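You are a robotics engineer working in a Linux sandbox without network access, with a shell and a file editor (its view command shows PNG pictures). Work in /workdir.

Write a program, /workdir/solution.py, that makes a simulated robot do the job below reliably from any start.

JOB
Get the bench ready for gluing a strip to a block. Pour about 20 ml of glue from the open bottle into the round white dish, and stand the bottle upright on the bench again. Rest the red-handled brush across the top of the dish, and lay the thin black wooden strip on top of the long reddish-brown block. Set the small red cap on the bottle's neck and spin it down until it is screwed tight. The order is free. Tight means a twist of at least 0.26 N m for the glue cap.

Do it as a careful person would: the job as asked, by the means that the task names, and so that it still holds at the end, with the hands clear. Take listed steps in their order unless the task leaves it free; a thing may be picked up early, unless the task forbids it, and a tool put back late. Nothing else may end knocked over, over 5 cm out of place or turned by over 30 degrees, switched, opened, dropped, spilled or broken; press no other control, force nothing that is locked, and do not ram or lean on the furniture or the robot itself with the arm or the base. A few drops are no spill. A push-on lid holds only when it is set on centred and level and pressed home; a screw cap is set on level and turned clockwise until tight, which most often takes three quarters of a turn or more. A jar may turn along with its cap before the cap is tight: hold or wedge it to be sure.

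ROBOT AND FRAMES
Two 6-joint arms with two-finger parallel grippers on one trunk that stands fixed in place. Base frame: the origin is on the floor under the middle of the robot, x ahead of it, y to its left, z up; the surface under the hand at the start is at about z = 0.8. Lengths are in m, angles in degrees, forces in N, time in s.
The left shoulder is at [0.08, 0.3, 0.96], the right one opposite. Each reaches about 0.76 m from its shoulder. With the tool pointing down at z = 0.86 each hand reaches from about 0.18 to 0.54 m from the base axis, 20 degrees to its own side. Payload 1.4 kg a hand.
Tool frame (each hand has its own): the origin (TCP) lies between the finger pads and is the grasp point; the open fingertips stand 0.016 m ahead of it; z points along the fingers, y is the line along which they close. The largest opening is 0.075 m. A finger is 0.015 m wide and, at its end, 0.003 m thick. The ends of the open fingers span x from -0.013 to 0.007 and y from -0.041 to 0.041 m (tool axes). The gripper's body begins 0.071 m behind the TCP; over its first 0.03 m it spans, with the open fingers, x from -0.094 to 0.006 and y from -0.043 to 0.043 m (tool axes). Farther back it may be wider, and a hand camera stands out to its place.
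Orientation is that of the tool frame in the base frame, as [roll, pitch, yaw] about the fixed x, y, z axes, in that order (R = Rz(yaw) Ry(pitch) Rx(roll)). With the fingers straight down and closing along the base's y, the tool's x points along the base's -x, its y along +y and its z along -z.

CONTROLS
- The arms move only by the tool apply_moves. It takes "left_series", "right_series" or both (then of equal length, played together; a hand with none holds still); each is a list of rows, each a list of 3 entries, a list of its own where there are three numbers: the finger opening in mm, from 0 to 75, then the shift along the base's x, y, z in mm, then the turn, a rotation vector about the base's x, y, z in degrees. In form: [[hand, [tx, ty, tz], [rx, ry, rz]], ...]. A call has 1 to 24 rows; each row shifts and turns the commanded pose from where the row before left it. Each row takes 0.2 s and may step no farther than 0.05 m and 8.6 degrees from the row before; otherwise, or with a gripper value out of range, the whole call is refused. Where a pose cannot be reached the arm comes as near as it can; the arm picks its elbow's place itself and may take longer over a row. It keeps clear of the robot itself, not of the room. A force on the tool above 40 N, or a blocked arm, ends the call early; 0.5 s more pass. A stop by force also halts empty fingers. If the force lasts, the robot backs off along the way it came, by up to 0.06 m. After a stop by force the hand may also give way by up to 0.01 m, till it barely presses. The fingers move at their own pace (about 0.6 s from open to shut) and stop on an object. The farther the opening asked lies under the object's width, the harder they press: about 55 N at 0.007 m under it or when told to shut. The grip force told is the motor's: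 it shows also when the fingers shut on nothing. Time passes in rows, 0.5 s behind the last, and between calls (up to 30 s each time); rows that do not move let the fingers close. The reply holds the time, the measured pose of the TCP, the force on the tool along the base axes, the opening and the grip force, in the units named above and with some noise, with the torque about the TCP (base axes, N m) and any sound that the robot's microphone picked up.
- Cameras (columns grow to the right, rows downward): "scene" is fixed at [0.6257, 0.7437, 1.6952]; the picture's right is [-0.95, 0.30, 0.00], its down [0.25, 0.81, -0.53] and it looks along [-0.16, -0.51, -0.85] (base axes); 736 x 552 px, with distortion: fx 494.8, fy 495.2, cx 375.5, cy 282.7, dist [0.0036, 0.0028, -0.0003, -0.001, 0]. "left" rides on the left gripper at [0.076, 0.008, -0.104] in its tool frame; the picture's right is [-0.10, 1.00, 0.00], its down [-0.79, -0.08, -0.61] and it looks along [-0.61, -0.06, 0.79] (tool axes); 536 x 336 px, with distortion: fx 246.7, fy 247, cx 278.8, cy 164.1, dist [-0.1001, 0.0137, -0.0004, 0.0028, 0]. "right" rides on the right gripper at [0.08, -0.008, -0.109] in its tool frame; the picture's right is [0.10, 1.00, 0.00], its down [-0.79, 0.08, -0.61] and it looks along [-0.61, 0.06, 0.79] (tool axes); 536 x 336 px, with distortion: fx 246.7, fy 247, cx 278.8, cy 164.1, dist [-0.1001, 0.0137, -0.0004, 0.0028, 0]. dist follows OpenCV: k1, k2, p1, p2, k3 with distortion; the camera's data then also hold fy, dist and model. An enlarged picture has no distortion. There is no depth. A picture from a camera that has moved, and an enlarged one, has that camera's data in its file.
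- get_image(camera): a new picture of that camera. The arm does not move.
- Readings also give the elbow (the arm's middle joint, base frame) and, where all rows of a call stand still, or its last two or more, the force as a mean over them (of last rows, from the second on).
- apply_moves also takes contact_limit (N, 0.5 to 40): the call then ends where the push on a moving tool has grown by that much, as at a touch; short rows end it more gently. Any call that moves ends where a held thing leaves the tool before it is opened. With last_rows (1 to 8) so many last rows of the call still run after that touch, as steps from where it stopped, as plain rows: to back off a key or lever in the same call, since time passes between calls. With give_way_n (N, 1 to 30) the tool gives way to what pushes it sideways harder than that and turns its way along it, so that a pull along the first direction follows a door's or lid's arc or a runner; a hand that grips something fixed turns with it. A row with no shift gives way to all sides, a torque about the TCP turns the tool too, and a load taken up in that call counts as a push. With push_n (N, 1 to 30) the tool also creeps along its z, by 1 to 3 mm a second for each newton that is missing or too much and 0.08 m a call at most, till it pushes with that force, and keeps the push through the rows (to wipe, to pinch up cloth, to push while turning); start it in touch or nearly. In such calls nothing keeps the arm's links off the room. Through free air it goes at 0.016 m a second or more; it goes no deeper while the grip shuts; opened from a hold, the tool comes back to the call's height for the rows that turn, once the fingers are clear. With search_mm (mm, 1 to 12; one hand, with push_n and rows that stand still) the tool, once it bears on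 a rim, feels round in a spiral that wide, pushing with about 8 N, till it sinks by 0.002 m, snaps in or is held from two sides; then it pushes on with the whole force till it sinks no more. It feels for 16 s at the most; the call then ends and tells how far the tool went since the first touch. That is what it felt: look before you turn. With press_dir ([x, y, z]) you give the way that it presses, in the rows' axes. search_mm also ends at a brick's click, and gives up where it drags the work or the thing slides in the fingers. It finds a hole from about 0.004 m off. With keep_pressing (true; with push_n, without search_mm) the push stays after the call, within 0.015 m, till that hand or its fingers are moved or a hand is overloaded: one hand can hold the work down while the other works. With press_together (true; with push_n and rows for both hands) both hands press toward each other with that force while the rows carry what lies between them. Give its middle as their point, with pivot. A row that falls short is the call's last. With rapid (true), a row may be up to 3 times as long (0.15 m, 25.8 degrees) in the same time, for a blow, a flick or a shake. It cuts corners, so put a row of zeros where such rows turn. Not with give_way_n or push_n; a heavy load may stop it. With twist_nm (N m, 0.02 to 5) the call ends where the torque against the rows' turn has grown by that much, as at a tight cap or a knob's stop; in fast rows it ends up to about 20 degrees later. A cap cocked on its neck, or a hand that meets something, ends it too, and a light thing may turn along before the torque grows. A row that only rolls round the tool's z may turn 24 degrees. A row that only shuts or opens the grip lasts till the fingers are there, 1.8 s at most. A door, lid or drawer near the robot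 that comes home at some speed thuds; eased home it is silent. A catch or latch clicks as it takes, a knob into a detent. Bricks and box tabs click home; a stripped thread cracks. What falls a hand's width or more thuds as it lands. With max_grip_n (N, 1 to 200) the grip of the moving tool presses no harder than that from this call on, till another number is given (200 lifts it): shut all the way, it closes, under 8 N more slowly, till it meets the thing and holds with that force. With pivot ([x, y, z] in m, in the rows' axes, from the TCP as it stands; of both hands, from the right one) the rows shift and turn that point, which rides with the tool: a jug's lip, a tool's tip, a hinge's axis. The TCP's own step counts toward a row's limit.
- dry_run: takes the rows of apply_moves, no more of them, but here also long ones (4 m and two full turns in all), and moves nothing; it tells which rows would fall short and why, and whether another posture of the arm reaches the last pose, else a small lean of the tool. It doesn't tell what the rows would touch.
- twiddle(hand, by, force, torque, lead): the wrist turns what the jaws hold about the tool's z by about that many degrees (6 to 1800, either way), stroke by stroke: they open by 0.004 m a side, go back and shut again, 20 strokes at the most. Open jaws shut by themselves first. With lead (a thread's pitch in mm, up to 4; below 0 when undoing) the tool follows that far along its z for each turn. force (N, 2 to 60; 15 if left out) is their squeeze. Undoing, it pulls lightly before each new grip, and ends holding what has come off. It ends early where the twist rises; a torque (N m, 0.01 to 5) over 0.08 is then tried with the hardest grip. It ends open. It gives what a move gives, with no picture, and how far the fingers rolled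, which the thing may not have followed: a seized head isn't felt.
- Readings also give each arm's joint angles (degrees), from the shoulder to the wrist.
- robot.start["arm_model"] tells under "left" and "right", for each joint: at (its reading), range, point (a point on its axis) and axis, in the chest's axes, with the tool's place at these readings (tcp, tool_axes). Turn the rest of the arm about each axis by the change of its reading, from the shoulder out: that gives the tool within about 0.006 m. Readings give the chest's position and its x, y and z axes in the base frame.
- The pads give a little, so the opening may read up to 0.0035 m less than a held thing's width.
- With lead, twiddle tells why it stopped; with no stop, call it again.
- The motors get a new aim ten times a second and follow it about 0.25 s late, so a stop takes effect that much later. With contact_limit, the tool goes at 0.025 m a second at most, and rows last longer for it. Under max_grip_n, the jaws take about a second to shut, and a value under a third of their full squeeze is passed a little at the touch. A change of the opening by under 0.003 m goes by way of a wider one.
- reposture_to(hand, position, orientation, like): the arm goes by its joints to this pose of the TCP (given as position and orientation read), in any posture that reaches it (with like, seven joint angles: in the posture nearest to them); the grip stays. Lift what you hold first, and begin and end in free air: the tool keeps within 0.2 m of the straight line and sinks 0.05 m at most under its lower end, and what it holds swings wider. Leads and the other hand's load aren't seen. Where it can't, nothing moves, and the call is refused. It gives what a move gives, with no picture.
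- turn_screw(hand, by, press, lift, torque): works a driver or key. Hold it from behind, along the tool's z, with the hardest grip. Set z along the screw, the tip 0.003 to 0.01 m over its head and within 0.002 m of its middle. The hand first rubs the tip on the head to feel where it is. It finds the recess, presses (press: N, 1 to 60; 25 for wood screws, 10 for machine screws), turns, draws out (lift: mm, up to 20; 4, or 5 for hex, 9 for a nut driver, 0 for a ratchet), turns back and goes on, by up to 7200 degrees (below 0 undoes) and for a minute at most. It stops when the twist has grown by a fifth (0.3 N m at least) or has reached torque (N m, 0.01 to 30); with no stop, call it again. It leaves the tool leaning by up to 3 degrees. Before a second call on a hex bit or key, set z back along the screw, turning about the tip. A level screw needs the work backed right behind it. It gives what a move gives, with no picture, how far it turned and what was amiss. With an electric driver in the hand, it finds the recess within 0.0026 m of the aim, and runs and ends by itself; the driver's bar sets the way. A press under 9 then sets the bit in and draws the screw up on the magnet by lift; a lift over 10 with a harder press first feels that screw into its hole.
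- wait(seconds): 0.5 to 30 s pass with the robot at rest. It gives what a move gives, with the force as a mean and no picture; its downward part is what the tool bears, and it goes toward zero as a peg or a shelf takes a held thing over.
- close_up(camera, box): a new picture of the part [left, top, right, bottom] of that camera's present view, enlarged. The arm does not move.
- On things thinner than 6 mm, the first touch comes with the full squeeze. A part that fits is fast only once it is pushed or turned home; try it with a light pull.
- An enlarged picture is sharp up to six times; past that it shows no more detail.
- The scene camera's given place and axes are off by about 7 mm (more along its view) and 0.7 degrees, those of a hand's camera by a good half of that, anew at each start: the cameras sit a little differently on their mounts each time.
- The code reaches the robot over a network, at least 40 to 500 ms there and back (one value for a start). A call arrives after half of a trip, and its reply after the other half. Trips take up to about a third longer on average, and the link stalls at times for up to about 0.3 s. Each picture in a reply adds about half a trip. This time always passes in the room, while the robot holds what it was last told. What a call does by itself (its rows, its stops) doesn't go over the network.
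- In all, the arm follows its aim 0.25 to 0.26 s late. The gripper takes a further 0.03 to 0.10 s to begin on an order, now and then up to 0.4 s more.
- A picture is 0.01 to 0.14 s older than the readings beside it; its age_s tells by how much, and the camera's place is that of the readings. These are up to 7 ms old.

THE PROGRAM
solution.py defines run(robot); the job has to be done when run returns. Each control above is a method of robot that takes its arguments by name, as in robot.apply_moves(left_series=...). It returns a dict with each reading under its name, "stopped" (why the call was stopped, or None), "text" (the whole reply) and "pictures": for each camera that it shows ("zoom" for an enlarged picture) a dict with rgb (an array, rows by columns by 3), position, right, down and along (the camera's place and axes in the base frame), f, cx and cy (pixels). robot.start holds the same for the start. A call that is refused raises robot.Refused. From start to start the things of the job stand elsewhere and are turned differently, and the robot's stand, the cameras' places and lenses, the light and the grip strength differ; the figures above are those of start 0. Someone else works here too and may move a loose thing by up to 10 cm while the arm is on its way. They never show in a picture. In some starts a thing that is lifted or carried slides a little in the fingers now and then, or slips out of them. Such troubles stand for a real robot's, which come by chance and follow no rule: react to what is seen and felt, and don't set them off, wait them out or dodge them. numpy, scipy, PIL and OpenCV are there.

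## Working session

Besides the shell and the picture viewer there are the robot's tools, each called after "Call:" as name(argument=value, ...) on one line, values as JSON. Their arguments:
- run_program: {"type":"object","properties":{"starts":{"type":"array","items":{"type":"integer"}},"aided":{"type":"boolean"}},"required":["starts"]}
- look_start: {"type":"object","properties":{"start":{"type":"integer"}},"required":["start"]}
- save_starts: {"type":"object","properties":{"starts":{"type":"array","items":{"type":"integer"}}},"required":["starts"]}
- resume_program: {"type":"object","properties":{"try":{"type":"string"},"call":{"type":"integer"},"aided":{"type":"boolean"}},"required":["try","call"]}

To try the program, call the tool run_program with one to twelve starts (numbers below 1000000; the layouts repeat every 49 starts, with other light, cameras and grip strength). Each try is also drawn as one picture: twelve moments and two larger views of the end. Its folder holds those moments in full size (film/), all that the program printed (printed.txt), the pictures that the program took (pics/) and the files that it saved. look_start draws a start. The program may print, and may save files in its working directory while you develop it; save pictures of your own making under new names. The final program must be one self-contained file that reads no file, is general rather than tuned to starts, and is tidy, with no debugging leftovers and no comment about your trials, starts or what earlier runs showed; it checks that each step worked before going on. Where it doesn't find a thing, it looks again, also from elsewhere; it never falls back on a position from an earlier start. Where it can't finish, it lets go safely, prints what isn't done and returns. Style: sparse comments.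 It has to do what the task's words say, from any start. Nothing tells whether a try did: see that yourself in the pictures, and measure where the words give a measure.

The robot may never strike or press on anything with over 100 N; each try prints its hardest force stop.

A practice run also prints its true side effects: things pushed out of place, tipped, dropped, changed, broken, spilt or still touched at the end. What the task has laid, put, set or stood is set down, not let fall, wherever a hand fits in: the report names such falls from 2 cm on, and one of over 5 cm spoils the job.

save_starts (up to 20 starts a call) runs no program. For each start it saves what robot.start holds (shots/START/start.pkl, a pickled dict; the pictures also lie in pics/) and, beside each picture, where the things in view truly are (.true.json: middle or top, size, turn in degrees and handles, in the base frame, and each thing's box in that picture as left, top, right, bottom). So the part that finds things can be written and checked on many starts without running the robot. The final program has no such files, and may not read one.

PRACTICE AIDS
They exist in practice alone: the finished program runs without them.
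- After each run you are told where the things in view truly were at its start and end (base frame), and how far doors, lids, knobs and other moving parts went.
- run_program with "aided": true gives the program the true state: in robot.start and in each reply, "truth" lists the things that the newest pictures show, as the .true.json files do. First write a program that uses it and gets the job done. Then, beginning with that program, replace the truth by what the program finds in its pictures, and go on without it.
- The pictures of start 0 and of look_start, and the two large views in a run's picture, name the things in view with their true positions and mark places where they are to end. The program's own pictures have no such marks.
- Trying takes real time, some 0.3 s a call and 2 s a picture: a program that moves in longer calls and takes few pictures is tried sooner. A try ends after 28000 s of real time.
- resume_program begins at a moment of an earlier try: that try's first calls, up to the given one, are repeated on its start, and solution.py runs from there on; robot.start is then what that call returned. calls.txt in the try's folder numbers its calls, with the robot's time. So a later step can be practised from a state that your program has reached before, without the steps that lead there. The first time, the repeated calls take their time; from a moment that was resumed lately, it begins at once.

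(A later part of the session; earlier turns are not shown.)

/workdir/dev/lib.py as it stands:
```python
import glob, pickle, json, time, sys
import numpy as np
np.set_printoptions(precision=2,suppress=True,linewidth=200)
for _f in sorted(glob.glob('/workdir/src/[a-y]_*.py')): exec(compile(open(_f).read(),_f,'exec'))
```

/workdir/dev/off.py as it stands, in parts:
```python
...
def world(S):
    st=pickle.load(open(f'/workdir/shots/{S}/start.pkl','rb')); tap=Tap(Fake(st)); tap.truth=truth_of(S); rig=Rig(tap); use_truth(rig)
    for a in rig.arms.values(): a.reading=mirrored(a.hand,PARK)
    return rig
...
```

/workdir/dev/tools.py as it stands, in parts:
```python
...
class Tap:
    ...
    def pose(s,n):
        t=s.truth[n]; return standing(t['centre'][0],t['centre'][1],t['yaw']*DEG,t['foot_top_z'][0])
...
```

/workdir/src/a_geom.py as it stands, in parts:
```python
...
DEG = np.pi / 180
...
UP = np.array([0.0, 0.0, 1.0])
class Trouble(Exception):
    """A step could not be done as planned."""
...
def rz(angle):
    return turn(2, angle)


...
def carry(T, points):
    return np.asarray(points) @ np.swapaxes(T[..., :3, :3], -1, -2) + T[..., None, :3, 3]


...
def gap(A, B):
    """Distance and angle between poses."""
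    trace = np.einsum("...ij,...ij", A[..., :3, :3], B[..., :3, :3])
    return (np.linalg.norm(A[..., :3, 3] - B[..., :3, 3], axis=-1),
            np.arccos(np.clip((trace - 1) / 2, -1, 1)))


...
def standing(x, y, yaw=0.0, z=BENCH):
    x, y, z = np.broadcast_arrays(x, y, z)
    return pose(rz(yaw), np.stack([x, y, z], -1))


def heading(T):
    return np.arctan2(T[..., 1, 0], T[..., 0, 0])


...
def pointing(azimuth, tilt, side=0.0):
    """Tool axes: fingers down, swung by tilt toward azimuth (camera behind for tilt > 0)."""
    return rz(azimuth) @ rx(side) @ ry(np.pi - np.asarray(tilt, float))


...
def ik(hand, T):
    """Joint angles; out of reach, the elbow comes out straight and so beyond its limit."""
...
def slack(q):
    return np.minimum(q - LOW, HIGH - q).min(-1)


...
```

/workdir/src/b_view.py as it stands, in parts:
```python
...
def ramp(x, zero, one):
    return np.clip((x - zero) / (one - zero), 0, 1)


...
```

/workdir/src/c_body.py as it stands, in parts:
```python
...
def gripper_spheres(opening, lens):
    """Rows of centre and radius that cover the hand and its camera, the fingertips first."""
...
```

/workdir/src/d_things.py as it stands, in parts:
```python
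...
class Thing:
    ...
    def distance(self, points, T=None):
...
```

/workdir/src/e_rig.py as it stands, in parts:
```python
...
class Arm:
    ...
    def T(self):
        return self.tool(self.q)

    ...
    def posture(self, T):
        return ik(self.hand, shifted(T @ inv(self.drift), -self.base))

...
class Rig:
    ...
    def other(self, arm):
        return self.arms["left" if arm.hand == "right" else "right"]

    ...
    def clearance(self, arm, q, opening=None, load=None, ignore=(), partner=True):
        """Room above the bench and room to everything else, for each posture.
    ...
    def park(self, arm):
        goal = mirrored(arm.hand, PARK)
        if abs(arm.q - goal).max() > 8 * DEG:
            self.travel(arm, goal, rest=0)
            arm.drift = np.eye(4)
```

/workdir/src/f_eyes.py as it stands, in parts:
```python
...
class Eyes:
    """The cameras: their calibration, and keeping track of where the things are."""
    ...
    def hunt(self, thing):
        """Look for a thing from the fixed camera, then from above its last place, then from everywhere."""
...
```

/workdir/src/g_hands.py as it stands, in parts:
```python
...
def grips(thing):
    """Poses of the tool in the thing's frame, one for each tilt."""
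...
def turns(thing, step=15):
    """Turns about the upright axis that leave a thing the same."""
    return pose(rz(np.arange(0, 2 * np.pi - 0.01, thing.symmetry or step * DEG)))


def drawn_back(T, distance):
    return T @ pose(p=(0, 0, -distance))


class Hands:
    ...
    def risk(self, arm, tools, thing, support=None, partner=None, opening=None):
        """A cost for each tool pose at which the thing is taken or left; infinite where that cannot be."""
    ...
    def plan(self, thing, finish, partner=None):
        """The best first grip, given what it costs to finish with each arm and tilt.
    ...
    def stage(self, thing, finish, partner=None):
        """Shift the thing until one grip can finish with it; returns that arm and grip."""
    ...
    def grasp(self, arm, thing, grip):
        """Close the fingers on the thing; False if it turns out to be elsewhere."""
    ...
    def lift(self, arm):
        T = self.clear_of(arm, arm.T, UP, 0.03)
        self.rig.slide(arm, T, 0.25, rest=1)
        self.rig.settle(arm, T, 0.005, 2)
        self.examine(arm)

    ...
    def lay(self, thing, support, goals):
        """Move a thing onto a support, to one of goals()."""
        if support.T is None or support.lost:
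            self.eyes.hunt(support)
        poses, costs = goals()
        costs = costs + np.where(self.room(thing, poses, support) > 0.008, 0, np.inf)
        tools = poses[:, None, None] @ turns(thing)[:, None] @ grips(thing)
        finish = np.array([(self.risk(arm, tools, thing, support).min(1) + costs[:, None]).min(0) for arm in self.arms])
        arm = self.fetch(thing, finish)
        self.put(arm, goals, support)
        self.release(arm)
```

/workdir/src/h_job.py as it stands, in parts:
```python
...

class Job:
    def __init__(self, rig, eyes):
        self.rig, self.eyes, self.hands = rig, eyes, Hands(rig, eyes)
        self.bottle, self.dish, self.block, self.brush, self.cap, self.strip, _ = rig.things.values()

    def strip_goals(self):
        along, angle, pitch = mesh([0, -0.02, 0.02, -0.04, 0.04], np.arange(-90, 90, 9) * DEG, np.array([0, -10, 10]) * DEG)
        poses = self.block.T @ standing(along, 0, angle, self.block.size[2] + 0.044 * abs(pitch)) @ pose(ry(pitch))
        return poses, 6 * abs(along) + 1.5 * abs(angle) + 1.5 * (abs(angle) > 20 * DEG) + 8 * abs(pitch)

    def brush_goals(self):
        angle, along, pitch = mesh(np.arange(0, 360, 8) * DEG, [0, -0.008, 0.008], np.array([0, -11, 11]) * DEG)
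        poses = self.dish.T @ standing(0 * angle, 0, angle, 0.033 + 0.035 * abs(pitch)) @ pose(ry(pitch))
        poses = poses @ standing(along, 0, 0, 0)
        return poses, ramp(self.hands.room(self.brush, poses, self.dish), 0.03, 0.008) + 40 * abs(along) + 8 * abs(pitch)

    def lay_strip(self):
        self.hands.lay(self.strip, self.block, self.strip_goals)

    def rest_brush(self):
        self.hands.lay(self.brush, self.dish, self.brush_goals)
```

Call:
run_program(starts=[0,1,5,11,14,33], aided=true)

```text
start 0: the program ran to its end; ended at 149 s after 89 calls; force stops 0; side effects: none; picture: runs/021_start0/film.png
truly, at the start (base frame, m): glue bottle middle [0.593, 0.138, 0.857], turned 177.0 degrees; glue dish middle [0.521, 0.037, 0.817], turned 127.0 degrees; cork-faced assembly bench top [0.64, 0.07, 0.8], turned -180.0 degrees; glue brush middle [0.536, 0.54, 0.808], turned -64.0 degrees; ebony strip middle [0.518, 0.207, 0.803], turned -85.0 degrees; mahogany block middle [0.544, -0.076, 0.809], turned 1.0 degrees; glue cap middle [0.52, 0.323, 0.812], turned -180.0 degrees; felt buffing block middle [0.69, 0.343, 0.815], turned -180.0 degrees
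truly, at the end (base frame, m): glue bottle middle [0.593, 0.138, 0.857], turned 177.0 degrees; glue dish middle [0.521, 0.037, 0.817], turned 127.0 degrees; cork-faced assembly bench top [0.64, 0.07, 0.8], turned -180.0 degrees; glue brush middle [0.523, 0.041, 0.842], turned -159.0 degrees; ebony strip middle [0.544, -0.076, 0.821], turned 1.0 degrees; mahogany block middle [0.544, -0.076, 0.809], turned 1.0 degrees; glue cap middle [0.52, 0.323, 0.812], turned -180.0 degrees
state survey call 22 t 28.2
[64] DONE rest_brush
[89] DONE lay_strip

start 1: the program ran to its end; ended at 175 s after 109 calls; force stops 0; side effects: none; picture: runs/021_start1/film.png
truly, at the start (base frame, m): glue bottle middle [0.423, 0.109, 0.857], turned 100.0 degrees; glue dish middle [0.639, -0.141, 0.817], turned -142.0 degrees; cork-faced assembly bench top [0.54, 0.07, 0.8], turned -180.0 degrees; glue brush middle [0.545, 0.365, 0.808], turned 62.0 degrees; ebony strip middle [0.388, -0.087, 0.803], turned 82.0 degrees; mahogany block middle [0.379, -0.267, 0.809], turned -96.0 degrees; glue cap middle [0.469, 0.17, 0.812], turned -180.0 degrees; felt buffing block middle [0.639, 0.19, 0.815], turned -180.0 degrees
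truly, at the end (base frame, m): glue bottle middle [0.423, 0.109, 0.857], turned 100.0 degrees; glue dish middle [0.639, -0.141, 0.817], turned -142.0 degrees; cork-faced assembly bench top [0.54, 0.07, 0.8], turned -180.0 degrees; glue brush middle [0.643, -0.135, 0.842], turned 56.0 degrees; ebony strip middle [0.379, -0.268, 0.821], turned 84.0 degrees; mahogany block middle [0.379, -0.267, 0.809], turned -96.0 degrees; glue cap middle [0.469, 0.17, 0.812], turned -180.0 degrees
state survey call 21 t 28.7
[84] DONE rest_brush
[109] DONE lay_strip

start 5: the program ran to its end; ended at 104 s after 65 calls; force stops 0; side effects: none; picture: runs/021_start5/film.png
truly, at the start (base frame, m): glue bottle middle [0.606, 0.102, 0.857], turned -17.0 degrees; glue dish middle [0.534, -0.16, 0.817], turned 3.0 degrees; cork-faced assembly bench top [0.54, 0.07, 0.8], turned -180.0 degrees; glue brush middle [0.382, 0.274, 0.808], turned 5.0 degrees; ebony strip middle [0.263, -0.071, 0.803], turned -97.0 degrees; mahogany block middle [0.362, -0.045, 0.809], turned -107.0 degrees; glue cap middle [0.42, 0.221, 0.812], turned -180.0 degrees; felt buffing block middle [0.59, 0.241, 0.815], turned -180.0 degrees
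truly, at the end (base frame, m): glue bottle middle [0.606, 0.102, 0.857], turned -17.0 degrees; glue dish middle [0.534, -0.16, 0.817], turned 3.0 degrees; cork-faced assembly bench top [0.54, 0.07, 0.8], turned -180.0 degrees; glue brush middle [0.537, -0.163, 0.842], turned -24.0 degrees; ebony strip middle [0.362, -0.046, 0.821], turned -106.0 degrees; mahogany block middle [0.362, -0.045, 0.809], turned -107.0 degrees; glue cap middle [0.42, 0.221, 0.812], turned -180.0 degrees; felt buffing block middle [0.59, 0.241, 0.815], turned -180.0 degrees
state survey call 19 t 24.7
[42] DONE rest_brush
[65] DONE lay_strip

start 11: the program ran to its end; ended at 108 s after 65 calls; force stops 0; side effects: none; picture: runs/021_start11/film.png
truly, at the start (base frame, m): glue bottle middle [0.654, 0.099, 0.857], turned 96.0 degrees; glue dish middle [0.705, -0.041, 0.817], turned -46.0 degrees; cork-faced assembly bench top [0.64, 0.07, 0.8], turned -180.0 degrees; glue brush middle [0.743, 0.335, 0.808], turned -67.0 degrees; ebony strip middle [0.61, -0.003, 0.803], turned -60.0 degrees; mahogany block middle [0.645, -0.24, 0.809], turned -86.0 degrees; glue cap middle [0.631, 0.17, 0.812], turned -180.0 degrees; felt buffing block middle [0.801, 0.19, 0.815], turned -180.0 degrees
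truly, at the end (base frame, m): glue bottle middle [0.654, 0.099, 0.857], turned 96.0 degrees; glue dish middle [0.705, -0.041, 0.817], turned -46.0 degrees; cork-faced assembly bench top [0.64, 0.07, 0.8], turned -180.0 degrees; glue brush middle [0.795, 0.34, 0.808], turned -81.0 degrees; ebony strip middle [0.61, -0.003, 0.803], turned -60.0 degrees; mahogany block middle [0.645, -0.24, 0.809], turned -86.0 degrees
state survey call 19 t 24.3
[65] TROUBLE rest_brush the brush is out of reach

start 14: the program ran to its end; ended at 140 s after 89 calls; force stops 0; side effects: none; picture: runs/021_start14/film.png
truly, at the start (base frame, m): glue bottle middle [0.62, 0.094, 0.857], turned 140.0 degrees; glue dish middle [0.659, -0.062, 0.817], turned 142.0 degrees; cork-faced assembly bench top [0.59, 0.02, 0.8], turned -180.0 degrees; glue brush middle [0.497, 0.488, 0.808], turned -46.0 degrees; ebony strip middle [0.299, 0.015, 0.803], turned 91.0 degrees; mahogany block middle [0.437, -0.052, 0.809], turned -149.0 degrees; glue cap middle [0.47, 0.29, 0.812], turned -180.0 degrees; felt buffing block middle [0.64, 0.31, 0.815], turned -180.0 degrees
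truly, at the end (base frame, m): glue bottle middle [0.62, 0.094, 0.857], turned 140.0 degrees; glue dish middle [0.658, -0.061, 0.817], turned 142.0 degrees; cork-faced assembly bench top [0.59, 0.02, 0.8], turned -180.0 degrees; glue brush middle [0.655, -0.063, 0.842], turned -143.0 degrees; ebony strip middle [0.438, -0.052, 0.821], turned 35.0 degrees; mahogany block middle [0.437, -0.052, 0.809], turned -149.0 degrees; glue cap middle [0.47, 0.29, 0.812], turned -180.0 degrees; felt buffing block middle [0.64, 0.31, 0.815], turned -180.0 degrees
state survey call 20 t 26.2
[68] DONE rest_brush
[89] DONE lay_strip

start 33: the program ran to its end; ended at 156 s after 107 calls; force stops 0; side effects: none; picture: runs/021_start33/film.png
truly, at the start (base frame, m): glue bottle middle [0.695, 0.059, 0.857], turned -146.0 degrees; glue dish middle [0.668, -0.177, 0.817], turned -91.0 degrees; cork-faced assembly bench top [0.64, 0.02, 0.8], turned -180.0 degrees; glue brush middle [0.699, 0.319, 0.808], turned 124.0 degrees; ebony strip middle [0.523, -0.059, 0.803], turned 156.0 degrees; mahogany block middle [0.511, -0.294, 0.809], turned 3.0 degrees; glue cap middle [0.581, 0.12, 0.812], turned -180.0 degrees; felt buffing block middle [0.751, 0.14, 0.815], turned -180.0 degrees
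truly, at the end (base frame, m): glue bottle middle [0.695, 0.059, 0.857], turned -146.0 degrees; glue dish middle [0.667, -0.176, 0.817], turned -92.0 degrees; cork-faced assembly bench top [0.64, 0.02, 0.8], turned -180.0 degrees; glue brush middle [0.67, -0.172, 0.842], turned -151.0 degrees; ebony strip middle [0.514, -0.294, 0.821], turned -176.0 degrees; mahogany block middle [0.511, -0.294, 0.809], turned 3.0 degrees; glue cap middle [0.581, 0.12, 0.812], turned -180.0 degrees
state survey call 20 t 24.3
[79] DONE rest_brush
[107] DONE lay_strip
```

```bash
cd /workdir; cat >> src/h_job.py <<'E'

    def on_neck(self, bottles, azimuth, height):
        """The tool holding the cap with its lower edge at that height, turned from facing the holding hand."""
        return bottles @ pose(rz(np.pi + azimuth), height * UP) @ grips(self.cap)[0]

    def stations(self, spots):
        """What it costs to cap the bottle at each spot, and the holding arm and its grip for the best."""
        bottles, options = spots[:, None] @ turns(self.bottle), []
        for holder in self.hands.arms:
            capper = self.rig.other(holder)
            turning = self.hands.risk(capper, self.on_neck(bottles, 0, 0.105), self.bottle, partner=False, opening=0.045)
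            costs = self.hands.risk(holder, bottles @ grips(self.bottle)[0], self.bottle, partner=False)
            costs += np.max([np.roll(turning, k, 1) for k in (-2, 0, 2)], 0)
            options += [(costs[k], k, holder, capper) for k in zip(*np.nonzero(costs < np.inf))]
        costs, best = np.full(len(spots), np.inf), None
        for cost, (k, turned), holder, capper in sorted(options, key=lambda option: option[0])[:300]:
            if cost < costs[k]:
                grip = turns(self.bottle)[turned] @ grips(self.bottle)[0]
                q = capper.posture(self.on_neck(bottles[k, turned], np.array([-STROKE, 0, STROKE]) / 2, 0.093))
                room = self.rig.clearance(capper, q, 0.045, (None, None), [self.bottle], holder.posture(spots[k] @ grip))[1].min()
                if room > 0 and cost + ramp(room, 0.008, 0) < costs[k]:
                    costs[k] = cost + ramp(room, 0.008, 0)
                    best = (holder, grip) if costs[k] == costs.min() else best
        return costs, best

    def station_goals(self):
        spots = self.hands.spots(self.bottle)
        cramped = ramp(self.hands.room(self.bottle, spots), 0.06, 0.02) + ramp(self.dish.distance(spots[:, :3, 3]), 0.11, 0.05)
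        return spots, self.stations(spots)[0] + 0.5 * cramped + np.linalg.norm(spots[:, :3, 3] - self.bottle.place, axis=1)

    def steady_bottle(self):
        """Stand the bottle where both hands can work at it, and hold it there; returns the two arms."""
        rig, hands, bottle, cap = self.rig, self.hands, self.bottle, self.cap
        for _ in range(5):
            if bottle.T is None or bottle.lost:
                self.eyes.hunt(bottle)
            cost, best = self.stations(bottle.T[None])
            if cost[0] > 1.2:
                goals = self.station_goals()
                if goals[1].min() < cost[0] - 0.3:
                    hands.lay(bottle, None, lambda: goals)
                    continue
            if best is None:
                break
            holder, grip = best
            capper, planned = rig.other(holder), bottle.T
            hands.stage(cap, self.from_above(capper), holder.posture(bottle.T @ grip))
            rig.park(capper)
            if not bottle.lost and gap(planned, bottle.T)[0] < 0.012 and hands.grasp(holder, bottle, grip):
                return holder, capper
        raise Trouble("no place where both hands reach the bottle")

    def from_above(self, capper):
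        finish = np.full((2, len(grips(self.cap))), np.inf)
        finish[self.hands.arms.index(capper), 0] = 0
        return finish

    def take_cap(self, holder, capper):
        for _ in range(3):
            arm, grip, relay = self.hands.plan(self.cap, self.from_above(capper), holder.q)
            if relay is not None or self.cap.lost:
                break
            if self.hands.grasp(capper, self.cap, grip):
                return self.hands.lift(capper)
        raise Trouble("the cap is not where the free hand can take it")
E
python - <<'E'
p='/workdir/src/h_job.py'; s=open(p).read()
s=s.replace("class Job:","STROKE = 64 * DEG\n\n\nclass Job:")
open(p,'w').write(s)
p='/workdir/src/g_hands.py'; s=open(p).read()
s=s.replace("        if support.T is None or support.lost:\n            self.eyes.hunt(support)\n        poses, costs = goals()\n","        if support and (support.T is None or support.lost):\n            self.eyes.hunt(support)\n        poses, costs = goals()\n")
open(p,'w').write(s)
E
cat > dev/t12.py <<'E'
from off import *
for S in range(0,40,3):
    rig=world(S); eyes=Eyes(rig); job=Job(rig,eyes); H=job.hands; t0=time.process_time()
    spots,c=job.station_goals(); k=np.argsort(c)[:3]; cc,best=job.stations(spots[k[:1]])
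    print(S,len(spots),(c<1).sum(),(c<9).sum(),spots[k,:2,3].ravel(),c[k],cc,best and (best[0].hand,round(heading(best[1])/DEG)),'here',job.stations(job.bottle.T[None])[0],f'{time.process_time()-t0:.1f}s')
E
cd dev; python t12.py
```

```text
0 68 0 4 [ 0.4   0.13  0.4   0.1   0.4  -0.15] [1.27 1.57 1.77] [1.07] ('right', -15) here [inf] 0.1s
3 135 0 9 [ 0.41  0.13  0.38  0.13  0.38 -0.15] [1.08 1.32 1.32] [0.85] ('right', -15) here [inf] 0.2s
6 126 0 0 [ 0.3  -0.32  0.3  -0.29  0.3   0.03] [inf inf inf] [inf] None here [inf] 0.1s
9 125 1 3 [0.4  0.13 0.4  0.1  0.37 0.06] [0.95 1.28 2.  ] [0.87] ('right', -15) here [inf] 0.1s
12 124 0 3 [ 0.4  -0.15  0.4  -0.11  0.37 -0.08] [1.22 1.38 2.18] [0.74] ('left', 15) here [inf] 0.2s
15 116 0 2 [ 0.37  0.06  0.4   0.1   0.3  -0.25] [2.65 3.02  inf] [1.75] ('right', -30) here [inf] 0.1s
18 97 2 9 [ 0.38 -0.15  0.42 -0.15  0.38 -0.11] [0.98 1.   1.12] [0.93] ('left', 15) here [inf] 0.2s
21 101 0 4 [ 0.38 -0.08  0.38 -0.11  0.42 -0.11] [1.36 1.39 2.94] [1.32] ('left', 30) here [1.47] 0.1s
24 75 0 4 [ 0.4   0.13  0.4  -0.15  0.4   0.1 ] [1.25 1.41 1.52] [1.04] ('right', -15) here [inf] 0.1s
27 81 0 1 [0.38 0.1  0.34 0.1  0.34 0.17] [1.58  inf  inf] [1.18] ('right', -15) here [inf] 0.1s
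30 74 0 0 [ 0.4  -0.32  0.4  -0.29  0.4  -0.25] [inf inf inf] [inf] None here [inf] 0.1s
33 84 0 6 [ 0.4  -0.15  0.4  -0.11  0.4   0.13] [1.34 1.53 1.55] [0.97] ('left', 15) here [inf] 0.1s
36 116 0 5 [ 0.4  -0.15  0.4  -0.11  0.37  0.06] [1.13 1.35 1.8 ] [0.76] ('left', 15) here [inf] 0.2s
39 63 0 5 [ 0.38 -0.15  0.42 -0.15  0.38 -0.11] [1.03 1.28 1.31] [0.89] ('left', 15) here [inf] 0.1s
```

```bash
cd /workdir/dev; cat > t13.py <<'E'
from off import *
rig=world(1); L,R=rig.arms.values(); lens=L.mount[:3,3]
print('delta',np.arange(-180,180,15))
for t,h in ((-55,.057),(-55,.052),(-60,.062),(-65,.066),(-70,.07)):
    G=pose(pointing(0,t*DEG),[-.002,0,h]); a=gripper_spheres(.052,R.mount[:3,3]); A=carry(G,a[:,:3]); out=[]
    for d in np.arange(-180,180,15)*DEG:
        C=pose(rz(np.pi+d),[0,0,.092])@pose(pointing(0,0),[0,0,.023]); b=gripper_spheres(.04,lens); B=carry(C,b[:,:3])
        out.append((cdist(A,B)-a[:,3:]-b[:,3]).min()*1000)
    print(t,h,'floor',round((A[:,2]-a[:,3]).min()*1000),np.round(out).astype(int))
# reach: holder azimuths and capper yaws
for x,y in ((.32,0),(.38,0),(.44,0),(.38,.07),(.44,.07),(.38,.13),(.44,.13),(.36,.2),(.3,.1)):
    az=np.arange(-180,180,15)*DEG; B=standing(x,y,az); s=''
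    for t,h in((-55,.057),(-65,.066)):
        s+=' hold '+''.join('#' if v>8*DEG else '+' if v>2*DEG else '.' for v in slack(ik('right',B@pose(pointing(0,t*DEG),[0,0,h]))))
    s+=' cap '+''.join('#' if v>8*DEG else '+' if v>2*DEG else '.' for v in slack(ik('left',B@pose(rz(np.pi),[0,0,.115])@pose(pointing(0,0)))))
    print(x,y,s)
E
python t13.py
```

```text
delta [-180 -165 -150 -135 -120 -105  -90  -75  -60  -45  -30  -15    0   15   30   45   60   75   90  105  120  135  150  165]
-55 0.057 floor 6 [-25 -20 -21 -25 -18 -21 -15  -6   4  13  12  10  10  13  11   2  -7 -16 -21 -17 -26 -19 -21 -26]
-55 0.052 floor 1 [-20 -18 -22 -28 -19 -22 -15  -6   3  13  17  14  15  17  11   2  -8 -17 -22 -18 -29 -20 -18 -21]
-60 0.062 floor 4 [-23 -20 -20 -19 -12 -10  -6   2  11  20  15  10   9  15  19  11   2  -6 -10 -11 -19 -20 -19 -24]
-65 0.066 floor 0 [-17 -16 -25 -10  -4   1   4  10  18  19  19  10   6  10  19  19  12   5   1  -2  -9 -23 -19 -18]
-70 0.07 floor -3 [-26 -21 -17  -6   5  12  14  19  18  17  18  10   5  10  18  17  18  16  12   8  -1 -15 -22 -28]
0.32 0  hold .......###...........+## hold .......+#+............## cap #####........###########
0.38 0  hold .......##............### hold .......##.............#+ cap +####+........####++++++
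0.44 0  hold .......##............##. hold .......#+.............#. cap ....++........++........
0.38 0.07  hold .......+#.............## hold ........#.............## cap ######........##########
0.44 0.07  hold .......+#.............#+ hold .......+#.............#. cap +++###........+###+++...
0.38 0.13  hold ........#..............# hold ........#..............# cap ######+.......+#########
0.44 0.13  hold .......................# hold .......................+ cap #######........#########
0.36 0.2  hold +.......+............... hold ........................ cap #######........#########
0.3 0.1  hold #.......##.............# hold +.......##.............# cap ######........##########
```

```bash
cd /workdir/dev; cat > t14.py <<'E'
from off import *
rig=world(3); L,R=rig.arms['left'],rig.arms['right']
for t in rig.things.values(): t.T=None
az=np.arange(0,360,5)*DEG
print('y',np.arange(-.3,.45,.05))
for t,h,stroke in ((-55,.057,60),(-48,.052,50),(-60,.062,60),(-55,.057,40)):
  G=pose(pointing(0,t*DEG),[-.002,0,h]); print(t,stroke)
  for x in np.arange(.26,.6,.04):
    line=f'{x:.2f} '
    for y in np.arange(-.3,.45,.05):
        B=standing(x,y,az); qh=ik('right',B@G); sh=np.minimum(slack(qh),slack(ik('right',drawn_back(B@G,.035)))+2*DEG); qc=ik('left',B@pose(rz(np.pi),[0,0,.115])@pose(pointing(0,0))); sc=np.minimum(slack(qc),slack(ik('left',B@pose(rz(np.pi),[0,0,.15])@pose(pointing(0,0)))))
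        best=(-9,0)
        for k in np.nonzero(sh>3*DEG)[0]:
            ks=(k+np.arange(-14,15))%72; ok=sc[ks]>3*DEG
            if ok.sum()<stroke/5: continue
            room=rig.clearance(L,qc[ks],.04,(None,None),(),qh[k])[1]; m=np.where(ok,np.minimum(room*1000+4,np.minimum(sc[ks],sh[k])/DEG),-9)
            w=np.lib.stride_tricks.sliding_window_view(m,stroke//5+1).min(1)
            if w.max()>best[0]: best=(w.max(),az[k]/DEG)
        line+='     .  ' if best[0]<-8 else f'{best[0]:4.0f}@{best[1]:3.0f}'
    print(line)
E
python t14.py
```

```text
y [-0.3  -0.25 -0.2  -0.15 -0.1  -0.05 -0.    0.05  0.1   0.15  0.2   0.25  0.3   0.35  0.4 ]
-55 60
0.26      .       .       .       .       .     5@180  10@175  10@180  10@175  10@170  10@180  10@185     .       .       .  
0.30      .       .       .       .       .       .     8@175  10@165  10@170  10@175  10@180   5@185     .       .       .  
0.34      .       .       .       .       .       .    -1@170   9@155  10@165  10@175  10@175     .       .       .       .  
0.38      .       .       .       .       .       .       .     3@170   9@155  10@170   7@175     .       .       .       .  
0.42      .       .       .       .       .       .       .       .       .     7@165  -3@295     .       .       .       .  
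0.46      .       .       .       .       .       .       .       .       .       .       .       .       .       .       .  
0.50      .       .       .       .       .       .       .       .       .       .       .       .       .       .       .  
0.54      .       .       .       .       .       .       .       .       .       .       .       .       .       .       .  
0.58      .       .       .       .       .       .       .       .       .       .       .       .       .       .       .  
-48 50
0.26      .       .       .       .       .     1@180   1@175   1@180   1@185   1@180   1@180   1@185     .       .       .  
0.30      .       .       .       .       .       .     1@170   1@175   1@160   1@165   1@185   1@185     .       .       .  
0.34      .       .       .       .       .       .    -6@170   1@165   1@165   1@165   1@175     .       .       .       .  
0.38      .       .       .       .       .       .       .     1@165   1@165   1@165   1@175     .       .       .       .  
0.42      .       .       .       .       .       .       .       .    -6@290   1@170     .       .       .       .       .  
0.46      .       .       .       .       .       .       .       .       .    -5@290     .       .       .       .       .  
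0.50      .       .       .       .       .       .       .       .       .       .       .       .       .       .       .  
0.54      .       .       .       .       .       .       .       .       .       .       .       .       .       .       .  
0.58      .       .       .       .       .       .       .       .       .       .       .       .       .       .       .  
-60 60
0.26      .       .       .       .       .     7@180  10@160  10@165  10@175  10@170  10@175  10@185     .       .       .  
0.30      .       .       .       .       .       .     9@175  10@155  10@170  10@175  10@175   3@185     .       .       .  
0.34      .       .       .       .       .       .     4@170   9@170  10@170  10@165  10@175     .       .       .       .  
0.38      .       .       .       .       .       .       .     4@170   9@155  10@165   5@175     .       .       .       .  
0.42      .       .       .       .       .       .       .       .       .     7@165     .       .       .       .       .  
0.46      .       .       .       .       .       .       .       .       .       .       .       .       .       .       .  
0.50      .       .       .       .       .       .       .       .       .       .       .       .       .       .       .  
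0.54      .       .       .       .       .       .       .       .       .       .       .       .       .       .       .  
0.58      .       .       .       .       .       .       .       .       .       .       .       .       .       .       .  
-55 40
0.26      .       .       .       .       .     7@180  10@165  10@180  10@175  10@170  10@180  10@185     .       .       .  
0.30      .       .       .       .       .    -1@175   9@175  10@160  10@170  10@175  10@180   5@185     .       .       .  
0.34      .       .       .       .       .       .     4@170  10@170  10@165  10@175  10@175     .       .       .       .  
0.38      .       .       .       .       .       .     1@280   4@170   9@170  10@170   7@175     .       .       .       .  
0.42      .       .       .       .       .       .       .     3@285   4@290   7@165   3@295     .       .       .       .  
0.46      .       .       .       .       .       .       .       .       .     5@290     .       .       .       .       .  
0.50      .       .       .       .       .       .       .       .       .       .       .       .       .       .       .  
0.54      .       .       .       .       .       .       .       .       .       .       .       .       .       .       .  
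0.58      .       .       .       .       .       .       .       .       .       .       .       .       .       .       .  
```

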